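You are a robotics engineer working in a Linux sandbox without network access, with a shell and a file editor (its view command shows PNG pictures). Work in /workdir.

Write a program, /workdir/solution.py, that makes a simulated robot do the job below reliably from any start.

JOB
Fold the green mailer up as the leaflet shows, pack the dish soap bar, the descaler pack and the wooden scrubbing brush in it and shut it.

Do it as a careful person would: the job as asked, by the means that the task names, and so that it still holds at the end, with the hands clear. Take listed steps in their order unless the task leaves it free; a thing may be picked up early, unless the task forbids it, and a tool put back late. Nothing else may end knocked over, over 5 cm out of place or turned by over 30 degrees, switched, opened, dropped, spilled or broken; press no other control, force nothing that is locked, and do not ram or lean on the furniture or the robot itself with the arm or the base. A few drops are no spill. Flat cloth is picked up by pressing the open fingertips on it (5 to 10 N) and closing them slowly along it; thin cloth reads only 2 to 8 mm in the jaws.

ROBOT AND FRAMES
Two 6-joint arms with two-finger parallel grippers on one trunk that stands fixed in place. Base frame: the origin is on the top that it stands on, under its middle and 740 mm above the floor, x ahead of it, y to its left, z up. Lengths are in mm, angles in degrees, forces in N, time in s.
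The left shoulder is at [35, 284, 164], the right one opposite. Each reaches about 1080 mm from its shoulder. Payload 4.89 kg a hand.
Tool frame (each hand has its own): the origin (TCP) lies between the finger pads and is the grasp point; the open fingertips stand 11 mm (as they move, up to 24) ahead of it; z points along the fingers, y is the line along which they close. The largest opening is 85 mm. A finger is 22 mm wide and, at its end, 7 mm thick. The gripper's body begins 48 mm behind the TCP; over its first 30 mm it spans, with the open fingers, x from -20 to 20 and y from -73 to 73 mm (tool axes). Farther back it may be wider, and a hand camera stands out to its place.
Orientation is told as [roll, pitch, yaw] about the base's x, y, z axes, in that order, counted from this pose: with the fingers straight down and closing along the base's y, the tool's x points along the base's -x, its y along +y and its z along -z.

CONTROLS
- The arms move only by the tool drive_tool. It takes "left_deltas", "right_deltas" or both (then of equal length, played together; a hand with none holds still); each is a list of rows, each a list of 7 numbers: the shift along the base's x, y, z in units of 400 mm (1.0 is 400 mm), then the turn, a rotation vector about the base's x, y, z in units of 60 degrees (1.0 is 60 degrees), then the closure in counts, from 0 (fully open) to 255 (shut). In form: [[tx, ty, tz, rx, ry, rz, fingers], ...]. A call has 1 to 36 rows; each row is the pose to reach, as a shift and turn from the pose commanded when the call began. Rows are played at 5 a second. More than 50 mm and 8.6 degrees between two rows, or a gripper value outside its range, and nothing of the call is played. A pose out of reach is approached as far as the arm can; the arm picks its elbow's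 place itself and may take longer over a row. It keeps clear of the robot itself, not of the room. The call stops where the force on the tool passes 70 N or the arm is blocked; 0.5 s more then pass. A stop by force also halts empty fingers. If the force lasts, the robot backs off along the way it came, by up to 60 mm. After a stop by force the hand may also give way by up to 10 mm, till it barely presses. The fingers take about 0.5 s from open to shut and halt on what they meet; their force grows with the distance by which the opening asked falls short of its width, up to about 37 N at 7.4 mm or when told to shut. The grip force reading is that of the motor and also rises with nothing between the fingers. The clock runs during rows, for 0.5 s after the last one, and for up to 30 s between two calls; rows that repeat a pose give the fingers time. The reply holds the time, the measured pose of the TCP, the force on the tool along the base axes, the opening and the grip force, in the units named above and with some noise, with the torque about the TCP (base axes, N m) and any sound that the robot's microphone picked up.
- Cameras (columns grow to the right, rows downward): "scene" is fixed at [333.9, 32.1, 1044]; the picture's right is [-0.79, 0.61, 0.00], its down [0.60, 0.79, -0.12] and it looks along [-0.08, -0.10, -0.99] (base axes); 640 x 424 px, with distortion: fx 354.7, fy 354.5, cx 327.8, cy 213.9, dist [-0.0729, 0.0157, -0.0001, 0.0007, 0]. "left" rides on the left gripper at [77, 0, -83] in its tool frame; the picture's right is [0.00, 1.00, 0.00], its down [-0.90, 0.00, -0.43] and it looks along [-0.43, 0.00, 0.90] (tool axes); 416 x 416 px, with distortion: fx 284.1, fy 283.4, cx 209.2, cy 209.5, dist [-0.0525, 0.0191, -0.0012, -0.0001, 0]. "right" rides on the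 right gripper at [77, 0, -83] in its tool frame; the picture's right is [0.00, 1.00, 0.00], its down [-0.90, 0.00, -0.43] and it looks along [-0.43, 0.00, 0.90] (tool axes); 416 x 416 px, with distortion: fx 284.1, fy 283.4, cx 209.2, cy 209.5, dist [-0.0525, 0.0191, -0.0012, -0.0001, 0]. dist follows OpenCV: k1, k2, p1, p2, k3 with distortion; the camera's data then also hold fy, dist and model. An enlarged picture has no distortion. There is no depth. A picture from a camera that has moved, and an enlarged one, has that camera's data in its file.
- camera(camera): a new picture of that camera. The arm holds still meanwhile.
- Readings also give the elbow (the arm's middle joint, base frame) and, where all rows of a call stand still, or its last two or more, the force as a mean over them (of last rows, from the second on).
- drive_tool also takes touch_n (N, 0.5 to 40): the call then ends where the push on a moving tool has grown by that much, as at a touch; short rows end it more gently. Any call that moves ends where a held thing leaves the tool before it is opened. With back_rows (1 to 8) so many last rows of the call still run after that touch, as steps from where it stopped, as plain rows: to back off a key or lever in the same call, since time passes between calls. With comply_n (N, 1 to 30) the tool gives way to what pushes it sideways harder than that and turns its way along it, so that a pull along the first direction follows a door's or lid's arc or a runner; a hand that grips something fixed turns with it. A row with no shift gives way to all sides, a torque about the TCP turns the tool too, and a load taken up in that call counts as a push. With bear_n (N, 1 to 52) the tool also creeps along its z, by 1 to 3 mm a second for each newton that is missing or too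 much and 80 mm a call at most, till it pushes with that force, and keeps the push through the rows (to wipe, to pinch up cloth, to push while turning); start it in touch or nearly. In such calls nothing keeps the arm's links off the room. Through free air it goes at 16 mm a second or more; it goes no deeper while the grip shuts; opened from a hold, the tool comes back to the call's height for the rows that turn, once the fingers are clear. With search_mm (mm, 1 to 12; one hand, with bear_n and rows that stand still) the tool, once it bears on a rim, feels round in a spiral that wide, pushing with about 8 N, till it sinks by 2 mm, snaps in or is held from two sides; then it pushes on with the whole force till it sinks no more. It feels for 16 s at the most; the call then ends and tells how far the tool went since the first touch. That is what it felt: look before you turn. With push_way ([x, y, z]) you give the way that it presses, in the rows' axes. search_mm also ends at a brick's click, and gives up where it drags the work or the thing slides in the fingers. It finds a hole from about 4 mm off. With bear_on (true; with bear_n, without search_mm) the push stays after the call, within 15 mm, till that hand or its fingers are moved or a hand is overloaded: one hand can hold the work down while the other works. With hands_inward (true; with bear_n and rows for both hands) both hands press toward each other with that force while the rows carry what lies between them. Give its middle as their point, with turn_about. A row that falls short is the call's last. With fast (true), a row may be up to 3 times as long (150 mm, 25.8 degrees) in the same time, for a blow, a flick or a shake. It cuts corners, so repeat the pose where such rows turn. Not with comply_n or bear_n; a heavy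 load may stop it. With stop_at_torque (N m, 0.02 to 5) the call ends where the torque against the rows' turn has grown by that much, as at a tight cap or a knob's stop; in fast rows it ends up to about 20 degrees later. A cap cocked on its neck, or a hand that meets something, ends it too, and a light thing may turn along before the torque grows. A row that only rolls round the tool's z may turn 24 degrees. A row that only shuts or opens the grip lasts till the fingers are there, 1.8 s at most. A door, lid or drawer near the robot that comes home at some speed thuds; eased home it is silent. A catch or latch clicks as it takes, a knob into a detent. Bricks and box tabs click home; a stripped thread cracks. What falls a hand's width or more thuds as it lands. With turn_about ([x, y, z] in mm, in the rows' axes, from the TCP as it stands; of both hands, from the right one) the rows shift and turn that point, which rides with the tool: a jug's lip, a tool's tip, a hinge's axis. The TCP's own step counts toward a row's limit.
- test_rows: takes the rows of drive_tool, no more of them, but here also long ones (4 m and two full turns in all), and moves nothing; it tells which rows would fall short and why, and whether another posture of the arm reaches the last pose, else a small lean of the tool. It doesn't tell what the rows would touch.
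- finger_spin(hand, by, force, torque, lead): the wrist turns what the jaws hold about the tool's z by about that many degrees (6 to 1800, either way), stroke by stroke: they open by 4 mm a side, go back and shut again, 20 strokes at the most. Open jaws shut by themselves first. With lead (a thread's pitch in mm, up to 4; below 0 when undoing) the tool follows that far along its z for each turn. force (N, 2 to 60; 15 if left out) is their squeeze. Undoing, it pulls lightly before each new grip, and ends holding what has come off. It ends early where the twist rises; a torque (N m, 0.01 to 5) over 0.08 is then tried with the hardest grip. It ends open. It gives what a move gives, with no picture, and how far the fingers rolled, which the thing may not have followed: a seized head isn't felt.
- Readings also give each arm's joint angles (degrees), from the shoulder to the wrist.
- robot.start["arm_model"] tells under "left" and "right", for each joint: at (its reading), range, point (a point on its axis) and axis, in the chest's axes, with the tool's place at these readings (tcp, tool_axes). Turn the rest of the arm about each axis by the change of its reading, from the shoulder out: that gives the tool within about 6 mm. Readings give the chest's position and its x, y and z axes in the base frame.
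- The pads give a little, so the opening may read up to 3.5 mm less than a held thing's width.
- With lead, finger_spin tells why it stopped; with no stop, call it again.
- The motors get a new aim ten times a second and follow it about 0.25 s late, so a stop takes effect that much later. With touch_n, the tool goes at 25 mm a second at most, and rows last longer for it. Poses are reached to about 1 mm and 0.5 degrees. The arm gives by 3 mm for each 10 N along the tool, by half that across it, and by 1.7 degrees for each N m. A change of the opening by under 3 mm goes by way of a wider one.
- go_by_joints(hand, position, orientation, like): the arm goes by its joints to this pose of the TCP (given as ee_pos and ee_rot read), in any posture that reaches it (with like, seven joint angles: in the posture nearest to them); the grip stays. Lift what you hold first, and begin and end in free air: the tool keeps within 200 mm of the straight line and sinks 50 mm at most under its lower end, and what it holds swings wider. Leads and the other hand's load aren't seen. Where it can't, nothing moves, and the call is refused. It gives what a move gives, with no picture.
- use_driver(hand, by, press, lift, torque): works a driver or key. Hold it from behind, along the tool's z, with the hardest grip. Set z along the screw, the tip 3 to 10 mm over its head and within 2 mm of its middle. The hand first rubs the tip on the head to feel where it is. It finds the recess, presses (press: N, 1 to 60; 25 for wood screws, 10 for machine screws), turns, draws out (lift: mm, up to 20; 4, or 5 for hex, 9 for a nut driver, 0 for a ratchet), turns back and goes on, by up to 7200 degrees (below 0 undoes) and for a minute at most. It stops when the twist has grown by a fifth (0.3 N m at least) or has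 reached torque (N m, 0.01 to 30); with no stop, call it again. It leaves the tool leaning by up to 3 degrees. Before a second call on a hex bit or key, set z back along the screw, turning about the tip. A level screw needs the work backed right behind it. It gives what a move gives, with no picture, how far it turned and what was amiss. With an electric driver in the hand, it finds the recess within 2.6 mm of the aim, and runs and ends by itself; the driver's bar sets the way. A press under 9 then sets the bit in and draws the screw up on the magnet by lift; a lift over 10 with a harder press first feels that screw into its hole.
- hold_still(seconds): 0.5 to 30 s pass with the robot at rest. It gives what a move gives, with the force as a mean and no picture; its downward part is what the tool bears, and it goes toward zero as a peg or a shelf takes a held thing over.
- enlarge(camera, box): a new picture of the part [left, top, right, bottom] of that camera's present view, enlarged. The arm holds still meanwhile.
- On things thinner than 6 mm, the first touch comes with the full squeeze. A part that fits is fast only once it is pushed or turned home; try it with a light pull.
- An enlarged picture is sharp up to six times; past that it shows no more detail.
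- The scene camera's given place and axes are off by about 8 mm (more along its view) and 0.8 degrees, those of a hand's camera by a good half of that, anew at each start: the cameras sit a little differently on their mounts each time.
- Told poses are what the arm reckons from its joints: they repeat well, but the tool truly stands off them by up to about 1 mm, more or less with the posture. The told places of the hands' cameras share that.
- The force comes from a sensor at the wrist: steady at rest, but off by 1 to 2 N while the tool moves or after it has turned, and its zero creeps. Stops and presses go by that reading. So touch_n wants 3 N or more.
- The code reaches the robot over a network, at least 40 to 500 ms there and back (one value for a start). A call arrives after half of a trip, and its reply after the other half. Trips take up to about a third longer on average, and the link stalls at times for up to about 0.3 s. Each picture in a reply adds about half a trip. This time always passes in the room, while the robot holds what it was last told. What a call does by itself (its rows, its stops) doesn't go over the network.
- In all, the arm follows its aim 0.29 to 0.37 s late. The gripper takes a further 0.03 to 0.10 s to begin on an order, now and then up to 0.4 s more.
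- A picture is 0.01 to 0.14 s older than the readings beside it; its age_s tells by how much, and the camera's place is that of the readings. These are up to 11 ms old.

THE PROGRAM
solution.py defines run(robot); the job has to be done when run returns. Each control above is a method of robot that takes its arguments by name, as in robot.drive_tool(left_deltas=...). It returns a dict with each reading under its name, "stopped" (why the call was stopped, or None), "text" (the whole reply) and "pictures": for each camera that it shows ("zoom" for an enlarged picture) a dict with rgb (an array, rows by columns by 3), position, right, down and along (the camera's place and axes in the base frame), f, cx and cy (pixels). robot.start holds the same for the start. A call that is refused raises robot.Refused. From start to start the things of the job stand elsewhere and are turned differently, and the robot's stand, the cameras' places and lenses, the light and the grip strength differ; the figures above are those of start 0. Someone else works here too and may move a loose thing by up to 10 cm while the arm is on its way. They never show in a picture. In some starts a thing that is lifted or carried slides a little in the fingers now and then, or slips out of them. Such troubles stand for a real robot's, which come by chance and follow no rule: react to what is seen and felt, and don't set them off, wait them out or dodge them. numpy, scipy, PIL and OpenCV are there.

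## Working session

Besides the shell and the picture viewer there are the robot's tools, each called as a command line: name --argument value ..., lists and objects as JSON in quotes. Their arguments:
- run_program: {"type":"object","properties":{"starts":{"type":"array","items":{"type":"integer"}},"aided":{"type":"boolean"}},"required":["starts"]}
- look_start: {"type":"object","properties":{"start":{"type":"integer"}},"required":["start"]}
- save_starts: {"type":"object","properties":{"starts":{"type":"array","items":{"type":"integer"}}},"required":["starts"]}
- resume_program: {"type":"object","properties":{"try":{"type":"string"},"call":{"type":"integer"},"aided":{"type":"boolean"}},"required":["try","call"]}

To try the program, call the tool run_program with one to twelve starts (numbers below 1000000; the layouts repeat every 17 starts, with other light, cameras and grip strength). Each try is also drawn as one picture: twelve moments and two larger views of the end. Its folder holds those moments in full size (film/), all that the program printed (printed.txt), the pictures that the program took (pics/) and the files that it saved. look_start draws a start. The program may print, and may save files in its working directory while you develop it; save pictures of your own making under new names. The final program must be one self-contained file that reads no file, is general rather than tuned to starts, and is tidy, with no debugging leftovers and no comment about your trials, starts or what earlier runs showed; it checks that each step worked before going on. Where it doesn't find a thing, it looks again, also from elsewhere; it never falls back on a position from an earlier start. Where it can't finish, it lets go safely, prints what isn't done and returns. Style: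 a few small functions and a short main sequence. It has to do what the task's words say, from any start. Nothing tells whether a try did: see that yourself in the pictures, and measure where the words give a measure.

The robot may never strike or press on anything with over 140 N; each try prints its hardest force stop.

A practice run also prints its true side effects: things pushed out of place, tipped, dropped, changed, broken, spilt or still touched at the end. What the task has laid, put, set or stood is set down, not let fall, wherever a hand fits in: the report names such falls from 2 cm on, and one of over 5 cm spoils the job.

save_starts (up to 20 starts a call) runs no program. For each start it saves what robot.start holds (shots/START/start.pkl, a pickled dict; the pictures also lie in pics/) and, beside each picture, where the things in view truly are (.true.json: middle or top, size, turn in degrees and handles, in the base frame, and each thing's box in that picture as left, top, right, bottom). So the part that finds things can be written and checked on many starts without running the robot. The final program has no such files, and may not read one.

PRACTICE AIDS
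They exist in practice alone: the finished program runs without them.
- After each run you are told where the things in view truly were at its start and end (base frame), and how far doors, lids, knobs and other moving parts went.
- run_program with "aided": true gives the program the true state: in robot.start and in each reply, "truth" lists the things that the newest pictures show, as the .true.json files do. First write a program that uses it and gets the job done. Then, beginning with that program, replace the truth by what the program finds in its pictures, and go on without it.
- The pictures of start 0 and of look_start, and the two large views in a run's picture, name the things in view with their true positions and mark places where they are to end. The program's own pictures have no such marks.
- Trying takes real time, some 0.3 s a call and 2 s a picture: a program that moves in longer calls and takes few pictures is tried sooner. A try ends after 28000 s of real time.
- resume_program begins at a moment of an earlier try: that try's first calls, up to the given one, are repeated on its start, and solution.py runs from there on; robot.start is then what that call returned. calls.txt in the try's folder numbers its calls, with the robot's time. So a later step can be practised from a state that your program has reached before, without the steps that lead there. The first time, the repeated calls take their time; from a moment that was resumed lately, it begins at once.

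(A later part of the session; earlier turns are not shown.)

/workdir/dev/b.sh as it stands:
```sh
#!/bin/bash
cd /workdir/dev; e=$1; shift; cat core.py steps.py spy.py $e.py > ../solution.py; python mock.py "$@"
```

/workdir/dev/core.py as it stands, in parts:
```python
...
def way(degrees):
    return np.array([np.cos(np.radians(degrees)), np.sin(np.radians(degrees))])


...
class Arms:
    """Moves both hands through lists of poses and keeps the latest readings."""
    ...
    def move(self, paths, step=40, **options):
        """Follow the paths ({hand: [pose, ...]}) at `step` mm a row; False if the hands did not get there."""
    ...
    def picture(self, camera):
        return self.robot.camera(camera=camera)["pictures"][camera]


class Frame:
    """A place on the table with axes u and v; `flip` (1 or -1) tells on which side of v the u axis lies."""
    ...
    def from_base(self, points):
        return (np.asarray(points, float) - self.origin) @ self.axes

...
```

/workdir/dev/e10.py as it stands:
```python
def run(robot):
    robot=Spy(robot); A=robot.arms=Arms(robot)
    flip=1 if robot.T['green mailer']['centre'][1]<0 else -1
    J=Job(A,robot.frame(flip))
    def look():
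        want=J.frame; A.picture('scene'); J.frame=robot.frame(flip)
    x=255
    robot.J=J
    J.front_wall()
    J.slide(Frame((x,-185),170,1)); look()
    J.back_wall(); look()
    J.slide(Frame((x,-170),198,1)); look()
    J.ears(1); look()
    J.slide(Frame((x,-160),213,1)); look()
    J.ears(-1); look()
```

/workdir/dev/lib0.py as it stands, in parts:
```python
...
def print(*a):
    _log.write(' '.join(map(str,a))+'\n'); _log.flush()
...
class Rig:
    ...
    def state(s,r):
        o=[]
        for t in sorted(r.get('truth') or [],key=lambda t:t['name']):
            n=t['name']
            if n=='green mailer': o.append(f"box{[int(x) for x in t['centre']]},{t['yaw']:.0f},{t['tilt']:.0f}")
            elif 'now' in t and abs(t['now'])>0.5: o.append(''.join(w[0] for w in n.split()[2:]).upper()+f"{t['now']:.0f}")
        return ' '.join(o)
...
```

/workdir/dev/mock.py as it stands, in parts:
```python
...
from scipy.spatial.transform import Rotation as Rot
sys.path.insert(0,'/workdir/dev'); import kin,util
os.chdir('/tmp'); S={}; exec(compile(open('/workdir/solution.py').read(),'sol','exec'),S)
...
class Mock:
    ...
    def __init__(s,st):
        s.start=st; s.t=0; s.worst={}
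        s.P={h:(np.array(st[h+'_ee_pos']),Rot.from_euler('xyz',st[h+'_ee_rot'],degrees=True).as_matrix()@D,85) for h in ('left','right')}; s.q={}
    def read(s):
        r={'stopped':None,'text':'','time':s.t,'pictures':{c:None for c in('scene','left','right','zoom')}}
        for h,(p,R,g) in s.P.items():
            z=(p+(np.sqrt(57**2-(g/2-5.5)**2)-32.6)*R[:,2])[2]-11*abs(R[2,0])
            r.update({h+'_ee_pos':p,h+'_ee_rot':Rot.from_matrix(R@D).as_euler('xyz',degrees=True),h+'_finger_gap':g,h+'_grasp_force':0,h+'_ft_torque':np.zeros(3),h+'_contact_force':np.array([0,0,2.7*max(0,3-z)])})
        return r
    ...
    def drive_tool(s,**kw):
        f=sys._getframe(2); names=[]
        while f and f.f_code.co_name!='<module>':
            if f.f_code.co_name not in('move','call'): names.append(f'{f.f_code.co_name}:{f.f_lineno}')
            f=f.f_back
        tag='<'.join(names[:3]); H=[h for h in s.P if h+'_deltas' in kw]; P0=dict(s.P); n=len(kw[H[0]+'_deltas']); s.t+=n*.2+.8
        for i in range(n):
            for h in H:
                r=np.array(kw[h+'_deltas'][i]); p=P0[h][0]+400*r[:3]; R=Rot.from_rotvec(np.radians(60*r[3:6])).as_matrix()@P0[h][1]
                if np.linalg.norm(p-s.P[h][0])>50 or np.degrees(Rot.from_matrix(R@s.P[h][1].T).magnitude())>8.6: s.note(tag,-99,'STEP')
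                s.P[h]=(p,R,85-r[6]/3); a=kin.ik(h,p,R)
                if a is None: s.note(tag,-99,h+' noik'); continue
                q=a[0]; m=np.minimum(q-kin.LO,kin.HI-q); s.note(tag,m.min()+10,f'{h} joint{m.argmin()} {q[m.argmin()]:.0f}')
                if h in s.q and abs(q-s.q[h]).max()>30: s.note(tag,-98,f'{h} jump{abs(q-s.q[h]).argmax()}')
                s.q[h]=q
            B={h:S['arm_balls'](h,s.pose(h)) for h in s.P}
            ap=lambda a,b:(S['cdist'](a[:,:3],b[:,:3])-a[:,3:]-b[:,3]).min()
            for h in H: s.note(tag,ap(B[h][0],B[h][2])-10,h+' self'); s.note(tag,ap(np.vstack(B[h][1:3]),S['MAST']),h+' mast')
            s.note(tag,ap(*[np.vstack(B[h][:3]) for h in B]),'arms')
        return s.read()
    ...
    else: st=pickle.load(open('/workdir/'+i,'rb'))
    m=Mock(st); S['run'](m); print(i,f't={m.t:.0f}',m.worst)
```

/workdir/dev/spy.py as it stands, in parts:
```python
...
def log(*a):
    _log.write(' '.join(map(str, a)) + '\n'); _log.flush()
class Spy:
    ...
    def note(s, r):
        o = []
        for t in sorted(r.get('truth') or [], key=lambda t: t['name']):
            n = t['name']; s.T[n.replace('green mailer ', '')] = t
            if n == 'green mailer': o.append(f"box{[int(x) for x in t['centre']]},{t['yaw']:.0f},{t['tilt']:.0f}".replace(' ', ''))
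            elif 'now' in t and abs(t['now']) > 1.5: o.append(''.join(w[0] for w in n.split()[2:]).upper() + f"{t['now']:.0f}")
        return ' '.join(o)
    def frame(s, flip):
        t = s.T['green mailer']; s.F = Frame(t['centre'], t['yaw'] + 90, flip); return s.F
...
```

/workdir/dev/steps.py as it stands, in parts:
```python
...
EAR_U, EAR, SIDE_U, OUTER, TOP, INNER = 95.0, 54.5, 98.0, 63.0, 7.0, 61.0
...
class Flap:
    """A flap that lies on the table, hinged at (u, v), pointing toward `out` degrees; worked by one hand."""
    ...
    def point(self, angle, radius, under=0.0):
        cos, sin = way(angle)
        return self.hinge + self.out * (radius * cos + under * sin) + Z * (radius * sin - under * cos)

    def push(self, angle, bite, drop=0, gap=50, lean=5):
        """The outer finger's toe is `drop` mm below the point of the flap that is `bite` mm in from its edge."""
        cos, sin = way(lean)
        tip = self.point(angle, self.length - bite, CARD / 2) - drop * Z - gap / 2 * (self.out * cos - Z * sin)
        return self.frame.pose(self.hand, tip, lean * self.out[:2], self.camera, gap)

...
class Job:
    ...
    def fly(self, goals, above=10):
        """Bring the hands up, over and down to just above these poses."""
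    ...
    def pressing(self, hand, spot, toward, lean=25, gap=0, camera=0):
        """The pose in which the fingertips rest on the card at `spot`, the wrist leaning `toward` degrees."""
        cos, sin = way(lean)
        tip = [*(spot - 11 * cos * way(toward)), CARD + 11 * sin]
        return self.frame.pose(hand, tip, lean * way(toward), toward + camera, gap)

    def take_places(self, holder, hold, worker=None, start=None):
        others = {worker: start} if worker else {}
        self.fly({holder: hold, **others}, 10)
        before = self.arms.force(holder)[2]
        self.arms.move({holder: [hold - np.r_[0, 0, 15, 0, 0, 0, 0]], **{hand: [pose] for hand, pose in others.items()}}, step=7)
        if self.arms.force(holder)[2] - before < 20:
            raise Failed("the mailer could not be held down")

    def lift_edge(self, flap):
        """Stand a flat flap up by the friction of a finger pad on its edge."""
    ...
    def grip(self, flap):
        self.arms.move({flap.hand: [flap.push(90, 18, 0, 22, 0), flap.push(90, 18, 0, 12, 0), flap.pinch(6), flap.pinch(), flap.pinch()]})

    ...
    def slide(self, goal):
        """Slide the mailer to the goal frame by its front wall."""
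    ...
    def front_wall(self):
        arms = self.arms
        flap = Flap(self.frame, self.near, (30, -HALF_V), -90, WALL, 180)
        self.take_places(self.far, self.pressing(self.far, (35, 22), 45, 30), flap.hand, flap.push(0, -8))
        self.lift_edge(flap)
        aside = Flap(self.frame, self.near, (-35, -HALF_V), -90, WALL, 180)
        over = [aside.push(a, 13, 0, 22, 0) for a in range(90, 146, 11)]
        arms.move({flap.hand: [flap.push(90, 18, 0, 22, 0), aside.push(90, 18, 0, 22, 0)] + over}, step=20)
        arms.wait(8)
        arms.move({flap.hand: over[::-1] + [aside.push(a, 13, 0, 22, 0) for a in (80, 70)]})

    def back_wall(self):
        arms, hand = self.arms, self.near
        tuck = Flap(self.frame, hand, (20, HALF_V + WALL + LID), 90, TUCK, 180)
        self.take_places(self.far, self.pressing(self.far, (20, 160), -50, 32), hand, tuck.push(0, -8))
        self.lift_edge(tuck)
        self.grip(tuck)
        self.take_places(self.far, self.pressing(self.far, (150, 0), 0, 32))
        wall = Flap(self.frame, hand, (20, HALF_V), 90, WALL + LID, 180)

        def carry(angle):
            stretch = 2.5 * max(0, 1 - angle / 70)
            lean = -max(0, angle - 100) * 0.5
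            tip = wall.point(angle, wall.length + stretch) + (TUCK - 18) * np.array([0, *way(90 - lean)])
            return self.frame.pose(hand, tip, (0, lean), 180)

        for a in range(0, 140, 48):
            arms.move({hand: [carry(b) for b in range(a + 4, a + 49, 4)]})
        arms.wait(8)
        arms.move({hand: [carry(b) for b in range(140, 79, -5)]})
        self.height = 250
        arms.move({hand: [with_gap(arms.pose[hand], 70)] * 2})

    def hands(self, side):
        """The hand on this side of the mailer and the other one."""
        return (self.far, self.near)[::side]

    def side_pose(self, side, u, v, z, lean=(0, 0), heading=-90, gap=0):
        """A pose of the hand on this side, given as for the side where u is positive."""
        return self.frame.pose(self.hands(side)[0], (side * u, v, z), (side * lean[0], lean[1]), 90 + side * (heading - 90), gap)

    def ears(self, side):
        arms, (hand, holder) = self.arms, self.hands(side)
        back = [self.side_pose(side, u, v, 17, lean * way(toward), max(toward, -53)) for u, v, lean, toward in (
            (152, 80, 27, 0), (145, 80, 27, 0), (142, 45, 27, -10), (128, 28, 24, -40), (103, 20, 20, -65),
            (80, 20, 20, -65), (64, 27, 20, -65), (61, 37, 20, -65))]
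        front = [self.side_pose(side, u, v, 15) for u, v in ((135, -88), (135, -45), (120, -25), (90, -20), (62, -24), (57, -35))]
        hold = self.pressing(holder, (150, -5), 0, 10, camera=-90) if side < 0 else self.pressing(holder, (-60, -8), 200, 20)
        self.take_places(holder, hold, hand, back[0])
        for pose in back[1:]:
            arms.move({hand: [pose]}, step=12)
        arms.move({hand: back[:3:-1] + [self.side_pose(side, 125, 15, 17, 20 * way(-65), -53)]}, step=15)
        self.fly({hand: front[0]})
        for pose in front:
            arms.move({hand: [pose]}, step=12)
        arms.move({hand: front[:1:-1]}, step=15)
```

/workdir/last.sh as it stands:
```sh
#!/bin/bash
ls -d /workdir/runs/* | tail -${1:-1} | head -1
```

run_program --starts '[16]' --aided true

```text
start 16: the program ran to its end; ended at 205 s after 76 calls; force stops 1, the hardest at 78 N; side effects: parcel right side is still touched; parcel front is still touched; picture: runs/014_start16/film.png
truly, at the start (base frame, mm): green mailer middle [273.0, -128.0, 2.0], turned 81.0 degrees; dish soap bar middle [120.0, 227.0, 18.0], turned -86.0 degrees; green mailer inside top [269.0, -127.0, 3.0], turned 81.0 degrees; descaler pack middle [264.0, 228.0, 18.0], turned -91.0 degrees; wooden scrubbing brush middle [192.0, 227.0, 19.0], turned -92.0 degrees; green mailer right front ear middle [380.0, -22.0, 2.0], turned to -0.0 degrees (shut 90.0, open 0.0); green mailer front wall middle [362.0, -142.0, 2.0], turned to 0.0 degrees (shut 90.0, open 0.0); green mailer right outer wall middle [293.0, 1.0, 2.0], turned to -0.0 degrees (shut 90.0, open 0.0); green mailer right wall top middle [299.0, 35.0, 2.0], turned to 0.0 degrees (shut 90.0, open 0.0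); green mailer right inner wall middle [304.0, 69.0, 2.0], turned to 0.0 degrees (shut 90.0, open 0.0); green mailer left front ear middle [342.0, -262.0, 2.0], turned to -0.0 degrees (shut 90.0, open 0.0)
truly, at the end (base frame, mm): green mailer middle [227.0, -178.0, 2.0], turned 108.0 degrees; green mailer inside top [223.0, -179.0, 3.0], turned 108.0 degrees; descaler pack middle [264.0, 228.0, 18.0], turned -91.0 degrees; wooden scrubbing brush middle [192.0, 227.0, 19.0], turned -92.0 degrees; green mailer right outer wall middle [186.0, -54.0, 1.0], turned to -0.1 degrees (shut 90.0, open 0.0); green mailer right wall top middle [175.0, -21.0, 1.0], turned to 1.1 degrees (shut 90.0, open 0.0); green mailer left front ear middle [320.0, -274.0, 32.0], turned to 7.5 degrees (shut 90.0, open 0.0); green mailer right inner wall middle [164.0, 11.0, 2.0], turned to 0.0 degrees (shut 90.0, open 0.0); green mailer right back ear middle [153.0, -100.0, 39.0], turned to 84.2 degrees (shut 90.0, open 0.0); green mailer right front ear middle [246.0, -44.0, 32.0], turned to 1.3 degrees (shut 90.0, open 0.0); green mailer left outer wall middle [268.0, -301.0, 2.0], turned to 0.0 degrees (shut 90.0, open 0.0); green mailer front wall middle [285.0, -159.0, 33.0], turned to 86.5 degrees (shut 90.0, open 0.0); green mailer left wall top middle [279.0, -334.0, 2.0], turned to 1.2 degrees (shut 90.0, open 0.0); green mailer left back ear middle [215.0, -283.0, 39.0], turned to 87.6 degrees (shut 90.0, open 0.0); green mailer left inner wall middle [290.0, -367.0, 3.0], turned to 1.1 degrees (shut 90.0, open 0.0); green mailer right lid wing middle [96.0, -105.0, 115.0], turned to 0.5 degrees (shut 90.0, open 0.0)
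truly, parts that move: green mailer right front ear turns from 90 (shut) to 0 (open) degrees: -0 at the start, -8.9 to 11.8 on the way, 1.3 at the end; green mailer front wall turns from 90 (shut) to 0 (open) degrees: 0 at the start, 0 to 139.1 on the way, 86.5 at the end; green mailer right outer wall turns from 90 (shut) to 0 (open) degrees: -0 at the start, -0.2 to 0.9 on the way, -0.1 at the end; green mailer right wall top turns from 90 (shut) to 0 (open) degrees: 0 at the start, 0 to 2 on the way, 1.1 at the end; green mailer right inner wall turns from 90 (shut) to 0 (open) degrees: 0 at the start, 0 to 0 on the way, 0 at the end; green mailer left front ear turns from 90 (shut) to 0 (open) degrees: -0 at the start, -8.9 to 20.8 on the way, 7.5 at the end; green mailer back wall turns from 90 (shut) to 0 (open) degrees: -0 at the start, -0.1 to 136.6 on the way, 69.1 at the end; green mailer right back ear turns from 90 (shut) to 0 (open) degrees: 0 at the start, -3.1 to 160.6 on the way, 84.2 at the end
```

```bash
cd /workdir && cat > lg.sh <<'E'
#!/bin/bash
# lg.sh [from[,to]] [nth last run]
sed -n "${1:-1,\$}p" $(/workdir/last.sh ${2:-1})/log.txt | sed -E 's/\[ /[/g; s/\.[0-9]? /  /g; s/\.[0-9]?\]/]/g; s/ +/ /g; s/-0([] ])/0\1/g' | cut -c1-${3:-230}
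E
chmod +x lg.sh; ./lg.sh '4p;7,12p;19,20p;24,$'
```

```text
#4 t12 lift_edge<front_wall L F[4 0 33 ] R e[0 0 0] g50 F[0 -5 0] | box[273,-128,2],81,0 FW8
#7 t18 lift_edge<front_wall L F[4 0 32] R e[0 0 0] g21 F[0 -8 -1] | box[273,-128,2],81,0 FW89
#8 t21 front_wall L F[2 2 33] R e[0 -2 3 ] g22 F[0 -9 7] | box[273,-129,2],81,0 FW138 LFE-5 RFE-5
#9 t30 front_wall L F[3 2 33] R F[0 -8 6 ] | box[273,-129,2],81,0 FW139 LFE-9 RFE-9
#10 t33 front_wall L F[2 2 33] R e[0 0 0] g21 F[0 -3 0] | box[273,-129,2],81,0 FW82
#11 t37 fly<fly_alone L e[0 0 0] g49 F[0 0 0] R e[0 0 0] g43 F[0 -4 1] | box[273,-128,2],81,0 FW82
#12 t40 slide L F[0 0 0] R e[0 0 0] g30 F[0 -4 0] | box[255,-185,2],80,0 FW82
#19 t57 lift_edge<back_wall L F[4 -6 34] R e[0 2 0 ] g51 F[-1 8 1] | box[258,-186,2],80,0 FW82 TF16
#20 t60 lift_edge<back_wall L F[4 -8 34] R e[0 0 0] g22 F[0 -1 1] | box[259,-187,2],80,0 FW82 TF86
#24 t72 back_wall L F[2 2 37] R e[0 0 -1] g2 F[3 -5 -4] | box[257,-186,2],80,0 BW42 FW82 L9 RWT2 TF39
#25 t75 back_wall L F[1 3 37] R e[0 0 0] g3 F[0 -1 -4 ] | box[258,-186,2],80,0 BW91 FW82 L6 RWT2 TF-6
#26 t78 back_wall L F[1 3 37] R e[0 -1 2] g3 F[1 -5 3] | box[258,-186,2],80,0 BW136 FW82 L11 RBE-2 RWT2 TF-33
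#27 t87 back_wall L F[1 2 37] R F[0 -6 3] | box[258,-186,2],80,0 BW137 FW82 L10 RBE-3 RWT2 TF-33
#28 t91 back_wall L F[1 1 37] R e[0 0 0] g3 F[0 -6 -3] | box[258,-187,2],80,0 BW78 FW82 L2 RWT2 TF9
#29 t92 back_wall L F[2 1 37] R e[0 0 0] g69 F[0 -4 0] | box[258,-187,2],80,0 BW78 FW82 RWT2 TF5
#30 t0 look scene | box[258,-187,2],80,0 BW78 FW82 TF5
#31 t100 fly<fly_alone L e[0 0 0] g50 F[0 0 0] R e[0 0 0] g44 F[0 -4 1] | box[258,-186,2],80,0 BW78 FW82
#32 t104 slide L F[0 0 0] R e[0 0 0] g30 F[0 -6 0] | box[255,-168,2],108,0 BW74 FW82
#33 t0 look scene | box[255,-168,2],108,0 BW74 FW82
#34 t110 fly<take_places L e[0 0 0] g0 F[-1 -3 0] R e[0 0 0] g0 F[-4 -6 0] | box[259,-172,2],104,0 BW71 FW82
#35 t112 take_places<ears L e[0 0 0] g0 F[-1 -3 -1] R e[0 0 13] g0 F[0 6 51] | box[259,-172,2],104,0 BW71 FW82
#36 t113 ears L e[0 0 0 ] g0 F[-1 -3 -1] R F[0 5 50] | box[259,-172,2],104,0 BW71 FW82
#37 t114 ears L e[0 0 0] g0 F[-1 -2 -1 ] R F[0 5 51] | box[259,-172,2],104,0 BW83 FW82 RBE23
#38 t116 ears L e[0 0 0] g0 F[0 -3 -1] R F[0 5 51 ] | box[259,-172,2],104,0 BW83 FW82 RBE51
#39 t118 ears L e[0 0 0 ] g0 F[0 -4 0] R F[0 5 51 ] | box[259,-172,2],104,0 BW82 FW82 RBE92
#40 t119 ears L e[0 0 0] g0 F[0 -5 -1] R F[0 5 51] | box[259,-172,2],104,0 BW80 FW82 RBE128
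#41 t121 ears L e[0 0 0] g0 F[0 -6 -1] R F[0 4 51] | box[259,-172,2],104,0 BW74 FW82 RBE149
#42 t122 ears L e[0 -1 0] g0 F[-1 -6 0] R F[0 4 51] | box[260,-172,2],104,0 BW66 FW82 RBE161
#43 t124 ears L e[0 0 0] g0 F[-1 -5 -2] R F[0 4 50] | box[260,-172,2],104,0 BW66 FW82 RBE85
#44 t130 fly<ears L e[0 -7 21] g0 F[11 -20 51] R F[0 4 49] | box[260,-172,2],105,0 BW66 FW76 RBE85 RFE-4
#45 t131 ears L e[-1 -11 28] g0 F[-1 -5 -1] R F[-5 -6 4] | box[260,-173,2],105,0 BW66 FW70 RBE85 ['stopped in row 1 (left hand): the force on the tool passed its limit at 78 N (the readings are from after the stop); the commanded 
#46 t133 ears L e[0 0 2] g0 F[0 -6 1] R F[-4 -4 3] | box[250,-182,2],114,0 BW68 FW86 RBE84 RFE12
#47 t134 ears L e[0 0 3] g0 F[0 -5 2] R F[-4 -4 3] | box[255,-197,2],122,0 BW69 FW91 RBE84 RFE8
#48 t136 ears L e[0 1 5] g0 F[4 -3 8] R F[-4 -4 3] | box[269,-222,2],127,0 BW71 FW92 RBE84 RFE7
#49 t138 ears L e[0 0 2] g0 F[2 -4 3 ] R F[-4 -3 6] | box[283,-238,2],131,0 BW70 FW95 RBE84 RFE2
#50 t139 ears L e[0 0 2] g0 F[0 -3 2] R F[-4 -6 1] | box[286,-244,2],130,0 BW70 FW89 RBE84
#51 t142 ears L e[0 0 2] g0 F[-1 -4 -1] R F[-3 -5 4] | box[286,-244,2],130,0 BW70 FW82 RBE84
#52 t0 look scene | box[286,-244,2],130,0 BW70 FW82 RBE84 TF5
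#53 t150 fly<fly_alone L e[0 0 1] g49 F[-1 0 1 ] R e[1 0 0] g44 F[-4 -3 1] | box[286,-244,2],130,0 BW70 FW82 RBE84 TF5
#54 t151 fly<fly_alone L e[0 0 1] g49 F[0 0 0] R e[1 0 -1] g44 F[-4 -3 0] | box[286,-244,2],130,0 BW70 FW82 RBE84 TF5
#55 t155 slide L F[0 0 0] R e[0 0 -1 ] g30 F[-5 -3 0] | box[254,-162,2],123,0 BW70 FW82 RBE84 TF5
#56 t0 look scene | box[254,-162,2],123,0 BW70 FW82 RBE84
#57 t164 fly<take_places L e[0 1 2] g0 F[-2 -4 -2 ] R e[1 1 0] g0 F[-5 -4 0] | box[261,-162,2],123,0 BW76 RBE84
#58 t165 take_places<ears L e[0 0 12] g0 F[6 -4 26] R e[0 0 -1] g0 F[-5 -4 1] | box[261,-162,2],123,0 BW76 RBE84
#59 t166 ears L F[6 -4 26] R e[1 0 0] g0 F[-5 -4 0] | box[261,-162,2],123,0 BW76 RBE84
#60 t168 ears L F[5 -4 26] R e[0 0 0] g0 F[-5 -3 0] | box[261,-162,2],123,0 BW87 LBE30 RBE84
#61 t170 ears L F[5 -4 26] R e[0 0 0] g0 F[-7 -3 0] | box[261,-162,2],123,0 BW86 LBE63 RBE84
#62 t172 ears L F[5 -4 25] R e[0 0 -1] g0 F[-7 -4 0] | box[261,-162,2],123,0 BW85 LBE105 RBE84
#63 t173 ears L F[5 -4 25] R e[0 1 0] g0 F[-7 -5 0] | box[261,-162,2],123,0 BW79 FW82 LBE136 RBE84
#64 t174 ears L F[4 -4 25] R e[0 0 -1] g0 F[-6 -5 0] | box[261,-162,2],123,0 BW74 FW82 LBE155 RBE84
#65 t176 ears L F[4 -4 25] R e[0 0 -1] g0 F[-6 -6 0] | box[261,-162,2],123,0 BW67 FW82 LBE166 RBE84
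#66 t178 ears L F[4 -4 26 ] R e[1 0 0] g0 F[-5 -5 0] | box[261,-162,2],123,0 BW67 LBE88 RBE84
#67 t186 fly<ears L F[4 -3 26 ] R e[0 0 -1] g0 F[1 2 0 ] | box[261,-162,2],123,0 BW67 FW82 LBE88 RBE84 TF5
#68 t192 fly<ears L F[4 -3 25] R e[1 0 -1] g0 F[4 5 0] | box[261,-162,2],123,0 FW82 LBE88 RBE84
#69 t194 ears L F[4 -3 25] R e[0 0 0] g0 F[4 5 0] | box[261,-162,2],123,0 FW82 LBE88 RBE84
#70 t195 ears L F[1 -1 25 ] R e[0 0 0] g0 F[0 0 1] | box[253,-168,3],119,1 FW105 LBE88 LFE19 LOW-4 LWT2 RBE84
#71 t197 ears L F[4 0 25] R e[-1 0 0] g0 F[-2 0 1] | box[239,-173,3],114,1 FW105 LBE88 LFE21 LOW-4 LWT2 RBE84
#72 t198 ears L F[2 0 25] R e[0 0 0] g0 F[0 0 0] | box[230,-176,2],110,0 FW104 LBE88 LFE8 RBE84
#73 t200 ears L F[2 0 25] R e[0 0 0] g0 F[0 1 1] | box[229,-177,2],109,0 BW67 FW107 LBE88 LFE8 RBE84
#74 t201 ears L F[2 0 25] R e[1 0 -1] g0 F[3 5 0] | box[229,-177,2],109,0 BW67 FW94 LBE88 LFE8 RBE84
#75 t204 ears L F[0 0 24] R e[1 0 -1] g0 F[5 5 0] | box[227,-178,2],108,0 FW87 LBE88 LFE8 RBE84
#76 t0 look scene | box[227,-178,2],108,0 BW69 FW86 LBE88 RBE84
```

```bash
cd /workdir/dev && cat > geo.py <<'E'
import numpy as np, cv2
from scipy.spatial import cKDTree
from scipy.spatial.transform import Rotation as Rot
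def fill(poly,s=2.5):
    poly=np.array(poly,float); lo,hi=poly.min(0),poly.max(0)
    G=[(x,y) for x in np.arange(lo[0],hi[0],s*1.5) for y in np.arange(lo[1],hi[1],s*1.5) if cv2.pointPolygonTest(poly.astype(np.float32),(x,y),False)>=0]
    E=[p for a,b in zip(poly,np.roll(poly,-1,0)) for p in np.linspace(a,b,int(np.linalg.norm(b-a)/s)+2)]
    return np.c_[np.array(G+E),np.full(len(G+E),1.5)]
rect=lambda a,b,c,d:[(a,c),(b,c),(b,d),(a,d)]
P={'floor':(None,(0,0),(0,1),rect(-98,98,-58.75,58.75)),'FW':('floor',(0,-58.75),(0,-1),rect(-95,95,-121.4,-58.75)),'BW':('floor',(0,58.75),(0,1),rect(-95,95,58.75,121.4)),
   'L':('BW',(0,121.45),(0,1),rect(-87.5,87.5,121.5,236)),'TF':('L',(0,236),(0,1),[(-82.5,236),(82.5,236),(82.5,273),(77,287),(62,293),(-62,293),(-77,287),(-82.5,273)])}
for n,s in (('R',1),('L',-1)):
    m=lambda p,e=1:[(s*a,e*b) for a,b in p]; ear=[(95,62),(149.5,62),(149.5,104),(125,118),(95,119)]
    P.update({n+'FE':('FW',(s*95,0),(s,0),m(ear,-1)),n+'BE':('BW',(s*95,0),(s,0),m(ear)),n+'OW':('floor',(s*98,0),(s,0),m(rect(98,161,-60.5,60.5))),n+'WT':(n+'OW',(s*161,0),(s,0),m(rect(161,168,-58,58))),
      n+'IW':(n+'WT',(s*168,0),(s,0),m([(168,-56),(229,-53),(229,53),(168,56)])),n+'LW':('L',(s*87.5,0),(s,0),m([(87.5,125),(110,135),(125,151),(141,173),(141,210),(87.5,229)]))})
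PTS={k:fill(v[3]) for k,v in P.items()}
def place(k,X,A):
    while k!='floor':
        par,h,o,_=P[k]; h=np.array([*h,1.5]); X=Rot.from_rotvec(np.radians(A.get(k,0))*np.array([o[1],-o[0],0])).apply(X-h)+h; k=par
    return X
_c={}
def box(A):
    key=tuple(sorted(A.items()))
    if key not in _c:
        C={k:place(k,PTS[k],A) for k in P}; _c[key]=cKDTree(np.vstack(list(C.values()))),np.concatenate([[k]*len(v) for k,v in C.items()])
    return _c[key]
_g={}
def gripper(gap):
    """points (x,y,h above the tip)"""
    gap=int(round(gap))
    if gap not in _g:
        g=gap/2; H=np.sqrt(57**2-(g-5.5)**2); o=gap/85; C={}
        def prism(poly,w,x0=0):
            F=fill(poly,3)[:,:2]; return np.vstack([np.c_[np.full(len(F),x0+x),s*F[:,0],F[:,1]] for x in np.linspace(-w,w,int(w/2.5)+2) for s in (-1,1)])
        def bar(a,b,r=6):
            a,b=np.array(a),np.array(b); d=(b-a)/np.linalg.norm(b-a)*r; n=np.array([-d[1],d[0]]); return [a-d,a-.7*d+.7*n,a+n,b+n,b+.7*d+.7*n,b+d,b+.7*d-.7*n,b-n,a-n,a-.7*d-.7*n]
        C['pad']=prism(rect(g,g+7.5,0,37),11); C['heel']=prism([(g+7,18),(g+12,22),(g+29,45),(g+31,52),(g,50)],8)
        C['knuckle']=prism(bar((g+7.5,44),(12.7,44+H)),19.5); C['link']=prism(bar((g+25.5,50.5),(np.interp(o,[0,.5,1],[55,61,62]),50.5+H+np.interp(o,[0,1],[-19.5,3.8]))),13.5)
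        C['palm']=prism(rect(0,42,37+H,62+H),20)
        C['body']=np.array([(38*np.cos(a),38*np.sin(a),h) for a in np.arange(0,6.28,.1) for h in np.arange(62+H,260,4)])
        C['cam']=prism(rect(0,20,47+H,82+H),18,82); C['sbox']=prism(rect(0,18,47+H,87+H),12,-43)
        _g[gap]=np.vstack(list(C.values())),np.concatenate([[k]*len(v) for k,v in C.items()])
    return _g[gap]
def touch(F,tcp,R,gap,A,lim=4):
    G,gn=gripper(gap); tip=tcp+(np.sqrt(57**2-(gap/2-5.5)**2)-32.6)*R[:,2]
    X=F.from_base(tip+(G*[1,1,-1])@R.T); T,bn=box(A); d,i=T.query(X,distance_upper_bound=lim); o={}
    for j in np.nonzero(d<lim)[0]: k=gn[j]+'/'+bn[i[j]]; o[k]=min(o.get(k,9),d[j])
    return o
E
python - <<'E'
s=open('mock.py').read()
s=s.replace("import kin,util","import kin,util,geo")
s=s.replace("s.worst={}","s.worst={}; s.hits={}; s.states=[]; s.J=None")
s=s.replace("            s.note(tag,ap(*[np","""            for h in H:
                for A in s.states:
                    for k,d in geo.touch(s.J.frame,*s.P[h],A).items():
                        e=s.hits.setdefault(tag,{}); e[h[0]+':'+k]=min(e.get(h[0]+':'+k,9),int(d))
            s.note(tag,ap(*[np""")
s=s.replace("m.worst)","m.worst)\n    for k,v in m.hits.items(): print('  ',k,' '.join(f'{a}{b}' for a,b in v.items()))")
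open('mock.py','w').write(s)
s=open('spy.py').read()
s=s.replace("    def frame(s, flip):","""    def state(s, *states):
        if type(s._r).__name__ == 'Mock': s._r.states, s._r.J = states, s.J
    def frame(s, flip):""")
open('spy.py','w').write(s)
s=open('e10.py').read()
s=s.replace("    J.ears(1); look()","    robot.state(dict(FW=82,BW=74,TF=5)); J.ears(1); look(); robot.state()").replace("    J.ears(-1); look()","    robot.state(dict(FW=82,BW=70,TF=5,RBE=84)); J.ears(-1); look()")
open('e10.py','w').write(s)
E
./b.sh e10 16 | tail -n +2
```

```text
   fly:278<take_places:294<ears:383 l:pad/RLW3 l:pad/RBE1 r:pad/LBE0
   take_places:296<ears:383<run:445 l:pad/RBE1 r:pad/floor0 r:link/FW0
   ears:385<run:445 l:pad/RBE0 l:heel/RBE0 l:sbox/RLW2
   fly:278<ears:387<run:445 l:knuckle/RFE3
   ears:389<run:445 l:knuckle/RFE0 l:pad/RFE0 l:heel/RFE0 l:link/RFE0
   take_places:296<ears:383<run:447 r:pad/LBE0 r:heel/LBE3 l:pad/ROW0
   ears:385<run:447 r:pad/LBE0 r:heel/LBE0
   fly:278<ears:387<run:447 r:knuckle/LFE3
   ears:389<run:447 r:knuckle/LFE0 r:pad/LFE0 r:heel/LFE0 r:link/LFE0
```

```bash
cd /workdir/dev && python - <<'E'
s=open('steps.py').read()
i=s.index("    def ears")
s=s[:i]+'''    def ears(self, side):
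        arms, (hand, holder) = self.arms, self.hands(side)
        back = [self.side_pose(side, u, v, z, lean * way(toward), max(toward, -53)) for u, v, z, lean, toward in (
            (154, 92, 17, 26, 0), (145, 80, 17, 27, 0), (142, 45, 17, 27, -10), (128, 28, 17, 24, -40), (103, 20, 17, 20, -65),
            (80, 20, 16, 20, -65), (64, 27, 13, 20, -65), (61, 36, 11, 20, -65))]
        front = [self.side_pose(side, u, v, 13, 18 * way(toward)) for u, v, toward in (
            (135, -90, -90), (135, -50, -70), (122, -28, -30), (92, -20, 15), (66, -25, 55), (57, -35, 80))]
        hold = self.pressing(holder, (-side * 45, -3), 90 + 90 * side, 14, camera=side * (5 if side > 0 else 25))
        self.take_places(holder, hold, hand, back[0])
        arms.move({hand: back[1:]}, step=12)
        arms.move({hand: back[:3:-1] + [self.side_pose(side, 125, 15, 17, 20 * way(-65), -53)]}, step=15)
        self.fly({hand: front[0]})
        for pose in front:
            arms.move({hand: [pose]}, step=12)
        arms.move({hand: front[:1:-1]}, step=15)

    def raise_side(self, side):
        arms, (hand, holder) = self.arms, self.hands(side)
        flap = Flap(self.frame, hand, (side * (SIDE_U + OUTER + TOP), -6), 90 - 90 * side, INNER, -90)
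        self.fly({hand: flap.push(0, -8)})
        arms.move({hand: [flap.push(0, -8)]}, step=7)
        self.lift_edge(flap)
        self.grip(flap)
        wall = Flap(self.frame, hand, (side * SIDE_U, -6), 90 - 90 * side, OUTER + TOP, -90)
        for b in (0, 30, 60):
            arms.move({hand: [self.frame.pose(hand, wall.point(a, wall.length) + (INNER - 18) * Z, (0, 0), -90) for a in range(b + 4, b + 29, 6)]})
'''
s=s.replace("stretch = 2.5 * max(0, 1 - angle / 70)","stretch = 1 + 1.5 * max(0, 1 - angle / 70)").replace("* 0.5\n            tip = wall","* 0.7\n            tip = wall")
s=s.replace("""        for a in range(0, 140, 48):
            arms.move({hand: [carry(b) for b in range(a + 4, a + 49, 4)]})
""","""        arms.move({hand: [carry(b) for b in range(4, 141, 4)]})
        arms.move({hand: [carry(b) for b in (144, 147, 150)]})
""").replace("range(140, 79, -5)","range(145, 84, -5)").replace("range(90, 146, 11)","range(90, 151, 10)")
open('steps.py','w').write(s)
E
cat > e10.py <<'E'
def run(robot):
    robot=Spy(robot); A=robot.arms=Arms(robot)
    flip=1 if robot.T['green mailer']['centre'][1]<0 else -1
    J=Job(A,robot.frame(flip))
    def look():
        want=J.frame; A.picture('scene'); J.frame=robot.frame(flip)
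    x=255
    robot.J=J
    J.front_wall()
    J.slide(Frame((x,-185),170,1)); look()
    J.back_wall(); look()
    J.slide(Frame((x,-170),197,1)); look()
    robot.state(dict(FW=84,BW=76,TF=5)); J.ears(1); look(); robot.state()
    J.slide(Frame((x,-160),213,1)); look()
    robot.state(dict(FW=84,BW=70,TF=5,RBE=88,RFE=88)); J.ears(-1); look()
    robot.state(dict(FW=84,BW=84,TF=5,RBE=88,RFE=88,LFE=88,LBE=88)); J.raise_side(-1); look()
    for a in (0,20,40,60,80,100):
        c,s=way(a); A.move({'right':[J.side_pose(-1,95+4.5*c-48*s-25,-6,64+48*c+4.5*s,gap=50)]},step=10)
    A.picture('left')
E
./b.sh e10 16
```

```text
16 t=202 {'lift_edge:307<front_wall:339<run:452': (5, 'arms'), 'front_wall:342<run:452': (4, 'arms'), 'lift_edge:307<back_wall:350<run:454': (1, 'arms'), 'grip:310<back_wall:351<run:454': (0, 'arms'), 'fly:278<take_places:294<back_wall:352': (-7, 'arms'), 'fly:278<take_places:294<ears:384': (10, 'left mast'), 'take_places:296<ears:384<run:456': (3, 'left mast'), 'ears:385<run:456': (8, 'left mast'), 'ears:389<run:456': (1, 'arms'), 'ears:390<run:456': (1, 'arms'), 'ears:386<run:458': (13, 'right joint5 -172'), 'fly:278<ears:387<run:458': (13, 'right joint5 -172'), 'ears:389<run:458': (7, 'arms'), 'ears:390<run:458': (7, 'arms'), 'run:461': (-16, 'arms')}
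   fly:278<take_places:294<ears:384 l:pad/RLW3 r:pad/LLW3
   take_places:296<ears:384<run:456 r:pad/floor0
   ears:385<run:456 l:pad/RBE0 l:heel/RBE0 l:sbox/RLW2
   ears:389<run:456 l:pad/RFE0 l:knuckle/RFE0 l:heel/RFE0 l:link/RFE0
   take_places:296<ears:384<run:458 l:pad/floor0 l:link/RBE3
   ears:385<run:458 r:heel/LBE0 r:pad/LBE0
   ears:389<run:458 r:pad/LFE0 r:knuckle/LFE0 r:heel/LFE0 r:link/LFE0
   raise_side:396<run:459 r:pad/LIW2
   lift_edge:303<raise_side:397<run:459 r:pad/LIW0 r:pad/LWT3
   lift_edge:304<raise_side:397<run:459 r:pad/LIW0
   lift_edge:305<raise_side:397<run:459 r:pad/LIW3
   lift_edge:306<raise_side:397<run:459 r:pad/LIW1 r:pad/LWT3
```

```bash
cd /workdir/dev && python - <<'E'
s=open('steps.py').read()
s=s.replace("""        self.fly({hand: flap.push(0, -8)})
        arms.move({hand: [flap.push(0, -8)]}, step=7)
""","""        self.take_places(holder, self.pressing(holder, (150, -6), 0, 15), hand, flap.push(0, -8))
""").replace("(-side * 45, -3), 90 + 90 * side, 14,","(-side * (55 if side > 0 else 45), -3), 90 + 90 * side, 15,")
open('steps.py','w').write(s)
E
./b.sh e10 16 | head -1
```

```text
16 t=203 {'lift_edge:307<front_wall:339<run:451': (5, 'arms'), 'front_wall:342<run:451': (4, 'arms'), 'lift_edge:307<back_wall:350<run:453': (1, 'arms'), 'grip:310<back_wall:351<run:453': (0, 'arms'), 'fly:278<take_places:294<back_wall:352': (-7, 'arms'), 'fly:278<take_places:294<ears:384': (10, 'left mast'), 'take_places:296<ears:384<run:455': (3, 'left mast'), 'ears:385<run:455': (8, 'left mast'), 'ears:389<run:455': (12, 'arms'), 'ears:390<run:455': (12, 'arms'), 'ears:386<run:457': (13, 'right joint5 -172'), 'fly:278<ears:387<run:457': (13, 'right joint5 -172'), 'ears:389<run:457': (9, 'arms'), 'ears:390<run:457': (9, 'arms'), 'run:460': (13, 'right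 joint5 172')}
```

run_program --starts '[16]' --aided true

```text
start 16: the program ran to its end; ended at 226 s after 82 calls; force stops 0; side effects: parcel right side is still touched; parcel left inner is still touched; picture: runs/015_start16/film.png
truly, at the start (base frame, mm): green mailer middle [273.0, -128.0, 2.0], turned 81.0 degrees; dish soap bar middle [120.0, 227.0, 18.0], turned -86.0 degrees; green mailer inside top [269.0, -127.0, 3.0], turned 81.0 degrees; descaler pack middle [264.0, 228.0, 18.0], turned -91.0 degrees; wooden scrubbing brush middle [192.0, 227.0, 19.0], turned -92.0 degrees; green mailer right front ear middle [380.0, -22.0, 2.0], turned to -0.0 degrees (shut 90.0, open 0.0); green mailer front wall middle [362.0, -142.0, 2.0], turned to 0.0 degrees (shut 90.0, open 0.0); green mailer right outer wall middle [293.0, 1.0, 2.0], turned to -0.0 degrees (shut 90.0, open 0.0); green mailer right wall top middle [299.0, 35.0, 2.0], turned to 0.0 degrees (shut 90.0, open 0.0); green mailer right inner wall middle [304.0, 69.0, 2.0], turned to 0.0 degrees (shut 90.0, open 0.0); green mailer left front ear middle [342.0, -262.0, 2.0], turned to -0.0 degrees (shut 90.0, open 0.0)
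truly, at the end (base frame, mm): green mailer middle [255.0, -161.0, 2.0], turned 122.0 degrees; green mailer inside top [251.0, -163.0, 3.0], turned 122.0 degrees; descaler pack middle [264.0, 228.0, 18.0], turned -91.0 degrees; wooden scrubbing brush middle [192.0, 227.0, 19.0], turned -92.0 degrees; green mailer right outer wall middle [185.0, -51.0, 1.0], turned to -0.2 degrees (shut 90.0, open 0.0); green mailer right wall top middle [166.0, -22.0, 1.0], turned to 1.6 degrees (shut 90.0, open 0.0); green mailer left inner wall middle [290.0, -216.0, 63.0], turned to 92.7 degrees (shut 90.0, open 0.0); green mailer right front ear middle [238.0, -49.0, 38.0], turned to 71.8 degrees (shut 90.0, open 0.0); green mailer right inner wall middle [148.0, 7.0, 2.0], turned to -0.0 degrees (shut 90.0, open 0.0); green mailer right back ear middle [163.0, -103.0, 40.0], turned to 83.1 degrees (shut 90.0, open 0.0); green mailer left wall top middle [306.0, -242.0, 68.0], turned to 11.9 degrees (shut 90.0, open 0.0); green mailer front wall middle [314.0, -124.0, 31.0], turned to 69.9 degrees (shut 90.0, open 0.0); green mailer left outer wall middle [307.0, -243.0, 33.0], turned to 91.2 degrees (shut 90.0, open 0.0); green mailer left front ear middle [342.0, -216.0, 39.0], turned to 92.9 degrees (shut 90.0, open 0.0); green mailer back wall middle [194.0, -199.0, 31.0], turned to 66.8 degrees (shut 90.0, open 0.0); green mailer lid middle [168.0, -216.0, 114.0], turned to 3.8 degrees (shut 90.0, open 0.0)
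truly, parts that move: green mailer right front ear turns from 90 (shut) to 0 (open) degrees: -0 at the start, -19.1 to 159.9 on the way, 71.8 at the end; green mailer front wall turns from 90 (shut) to 0 (open) degrees: 0 at the start, 0 to 143.3 on the way, 69.9 at the end; green mailer right outer wall turns from 90 (shut) to 0 (open) degrees: -0 at the start, -0.2 to 4.5 on the way, -0.2 at the end; green mailer right wall top turns from 90 (shut) to 0 (open) degrees: 0 at the start, 0 to 2.4 on the way, 1.6 at the end; green mailer right inner wall turns from 90 (shut) to 0 (open) degrees: 0 at the start, 0 to 0 on the way, -0 at the end; green mailer left front ear turns from 90 (shut) to 0 (open) degrees: -0 at the start, -19.1 to 162.1 on the way, 92.9 at the end; green mailer back wall turns from 90 (shut) to 0 (open) degrees: -0 at the start, -0.1 to 139.2 on the way, 66.8 at the end; green mailer right back ear turns from 90 (shut) to 0 (open) degrees: 0 at the start, -6.8 to 159.3 on the way, 83.1 at the end
```

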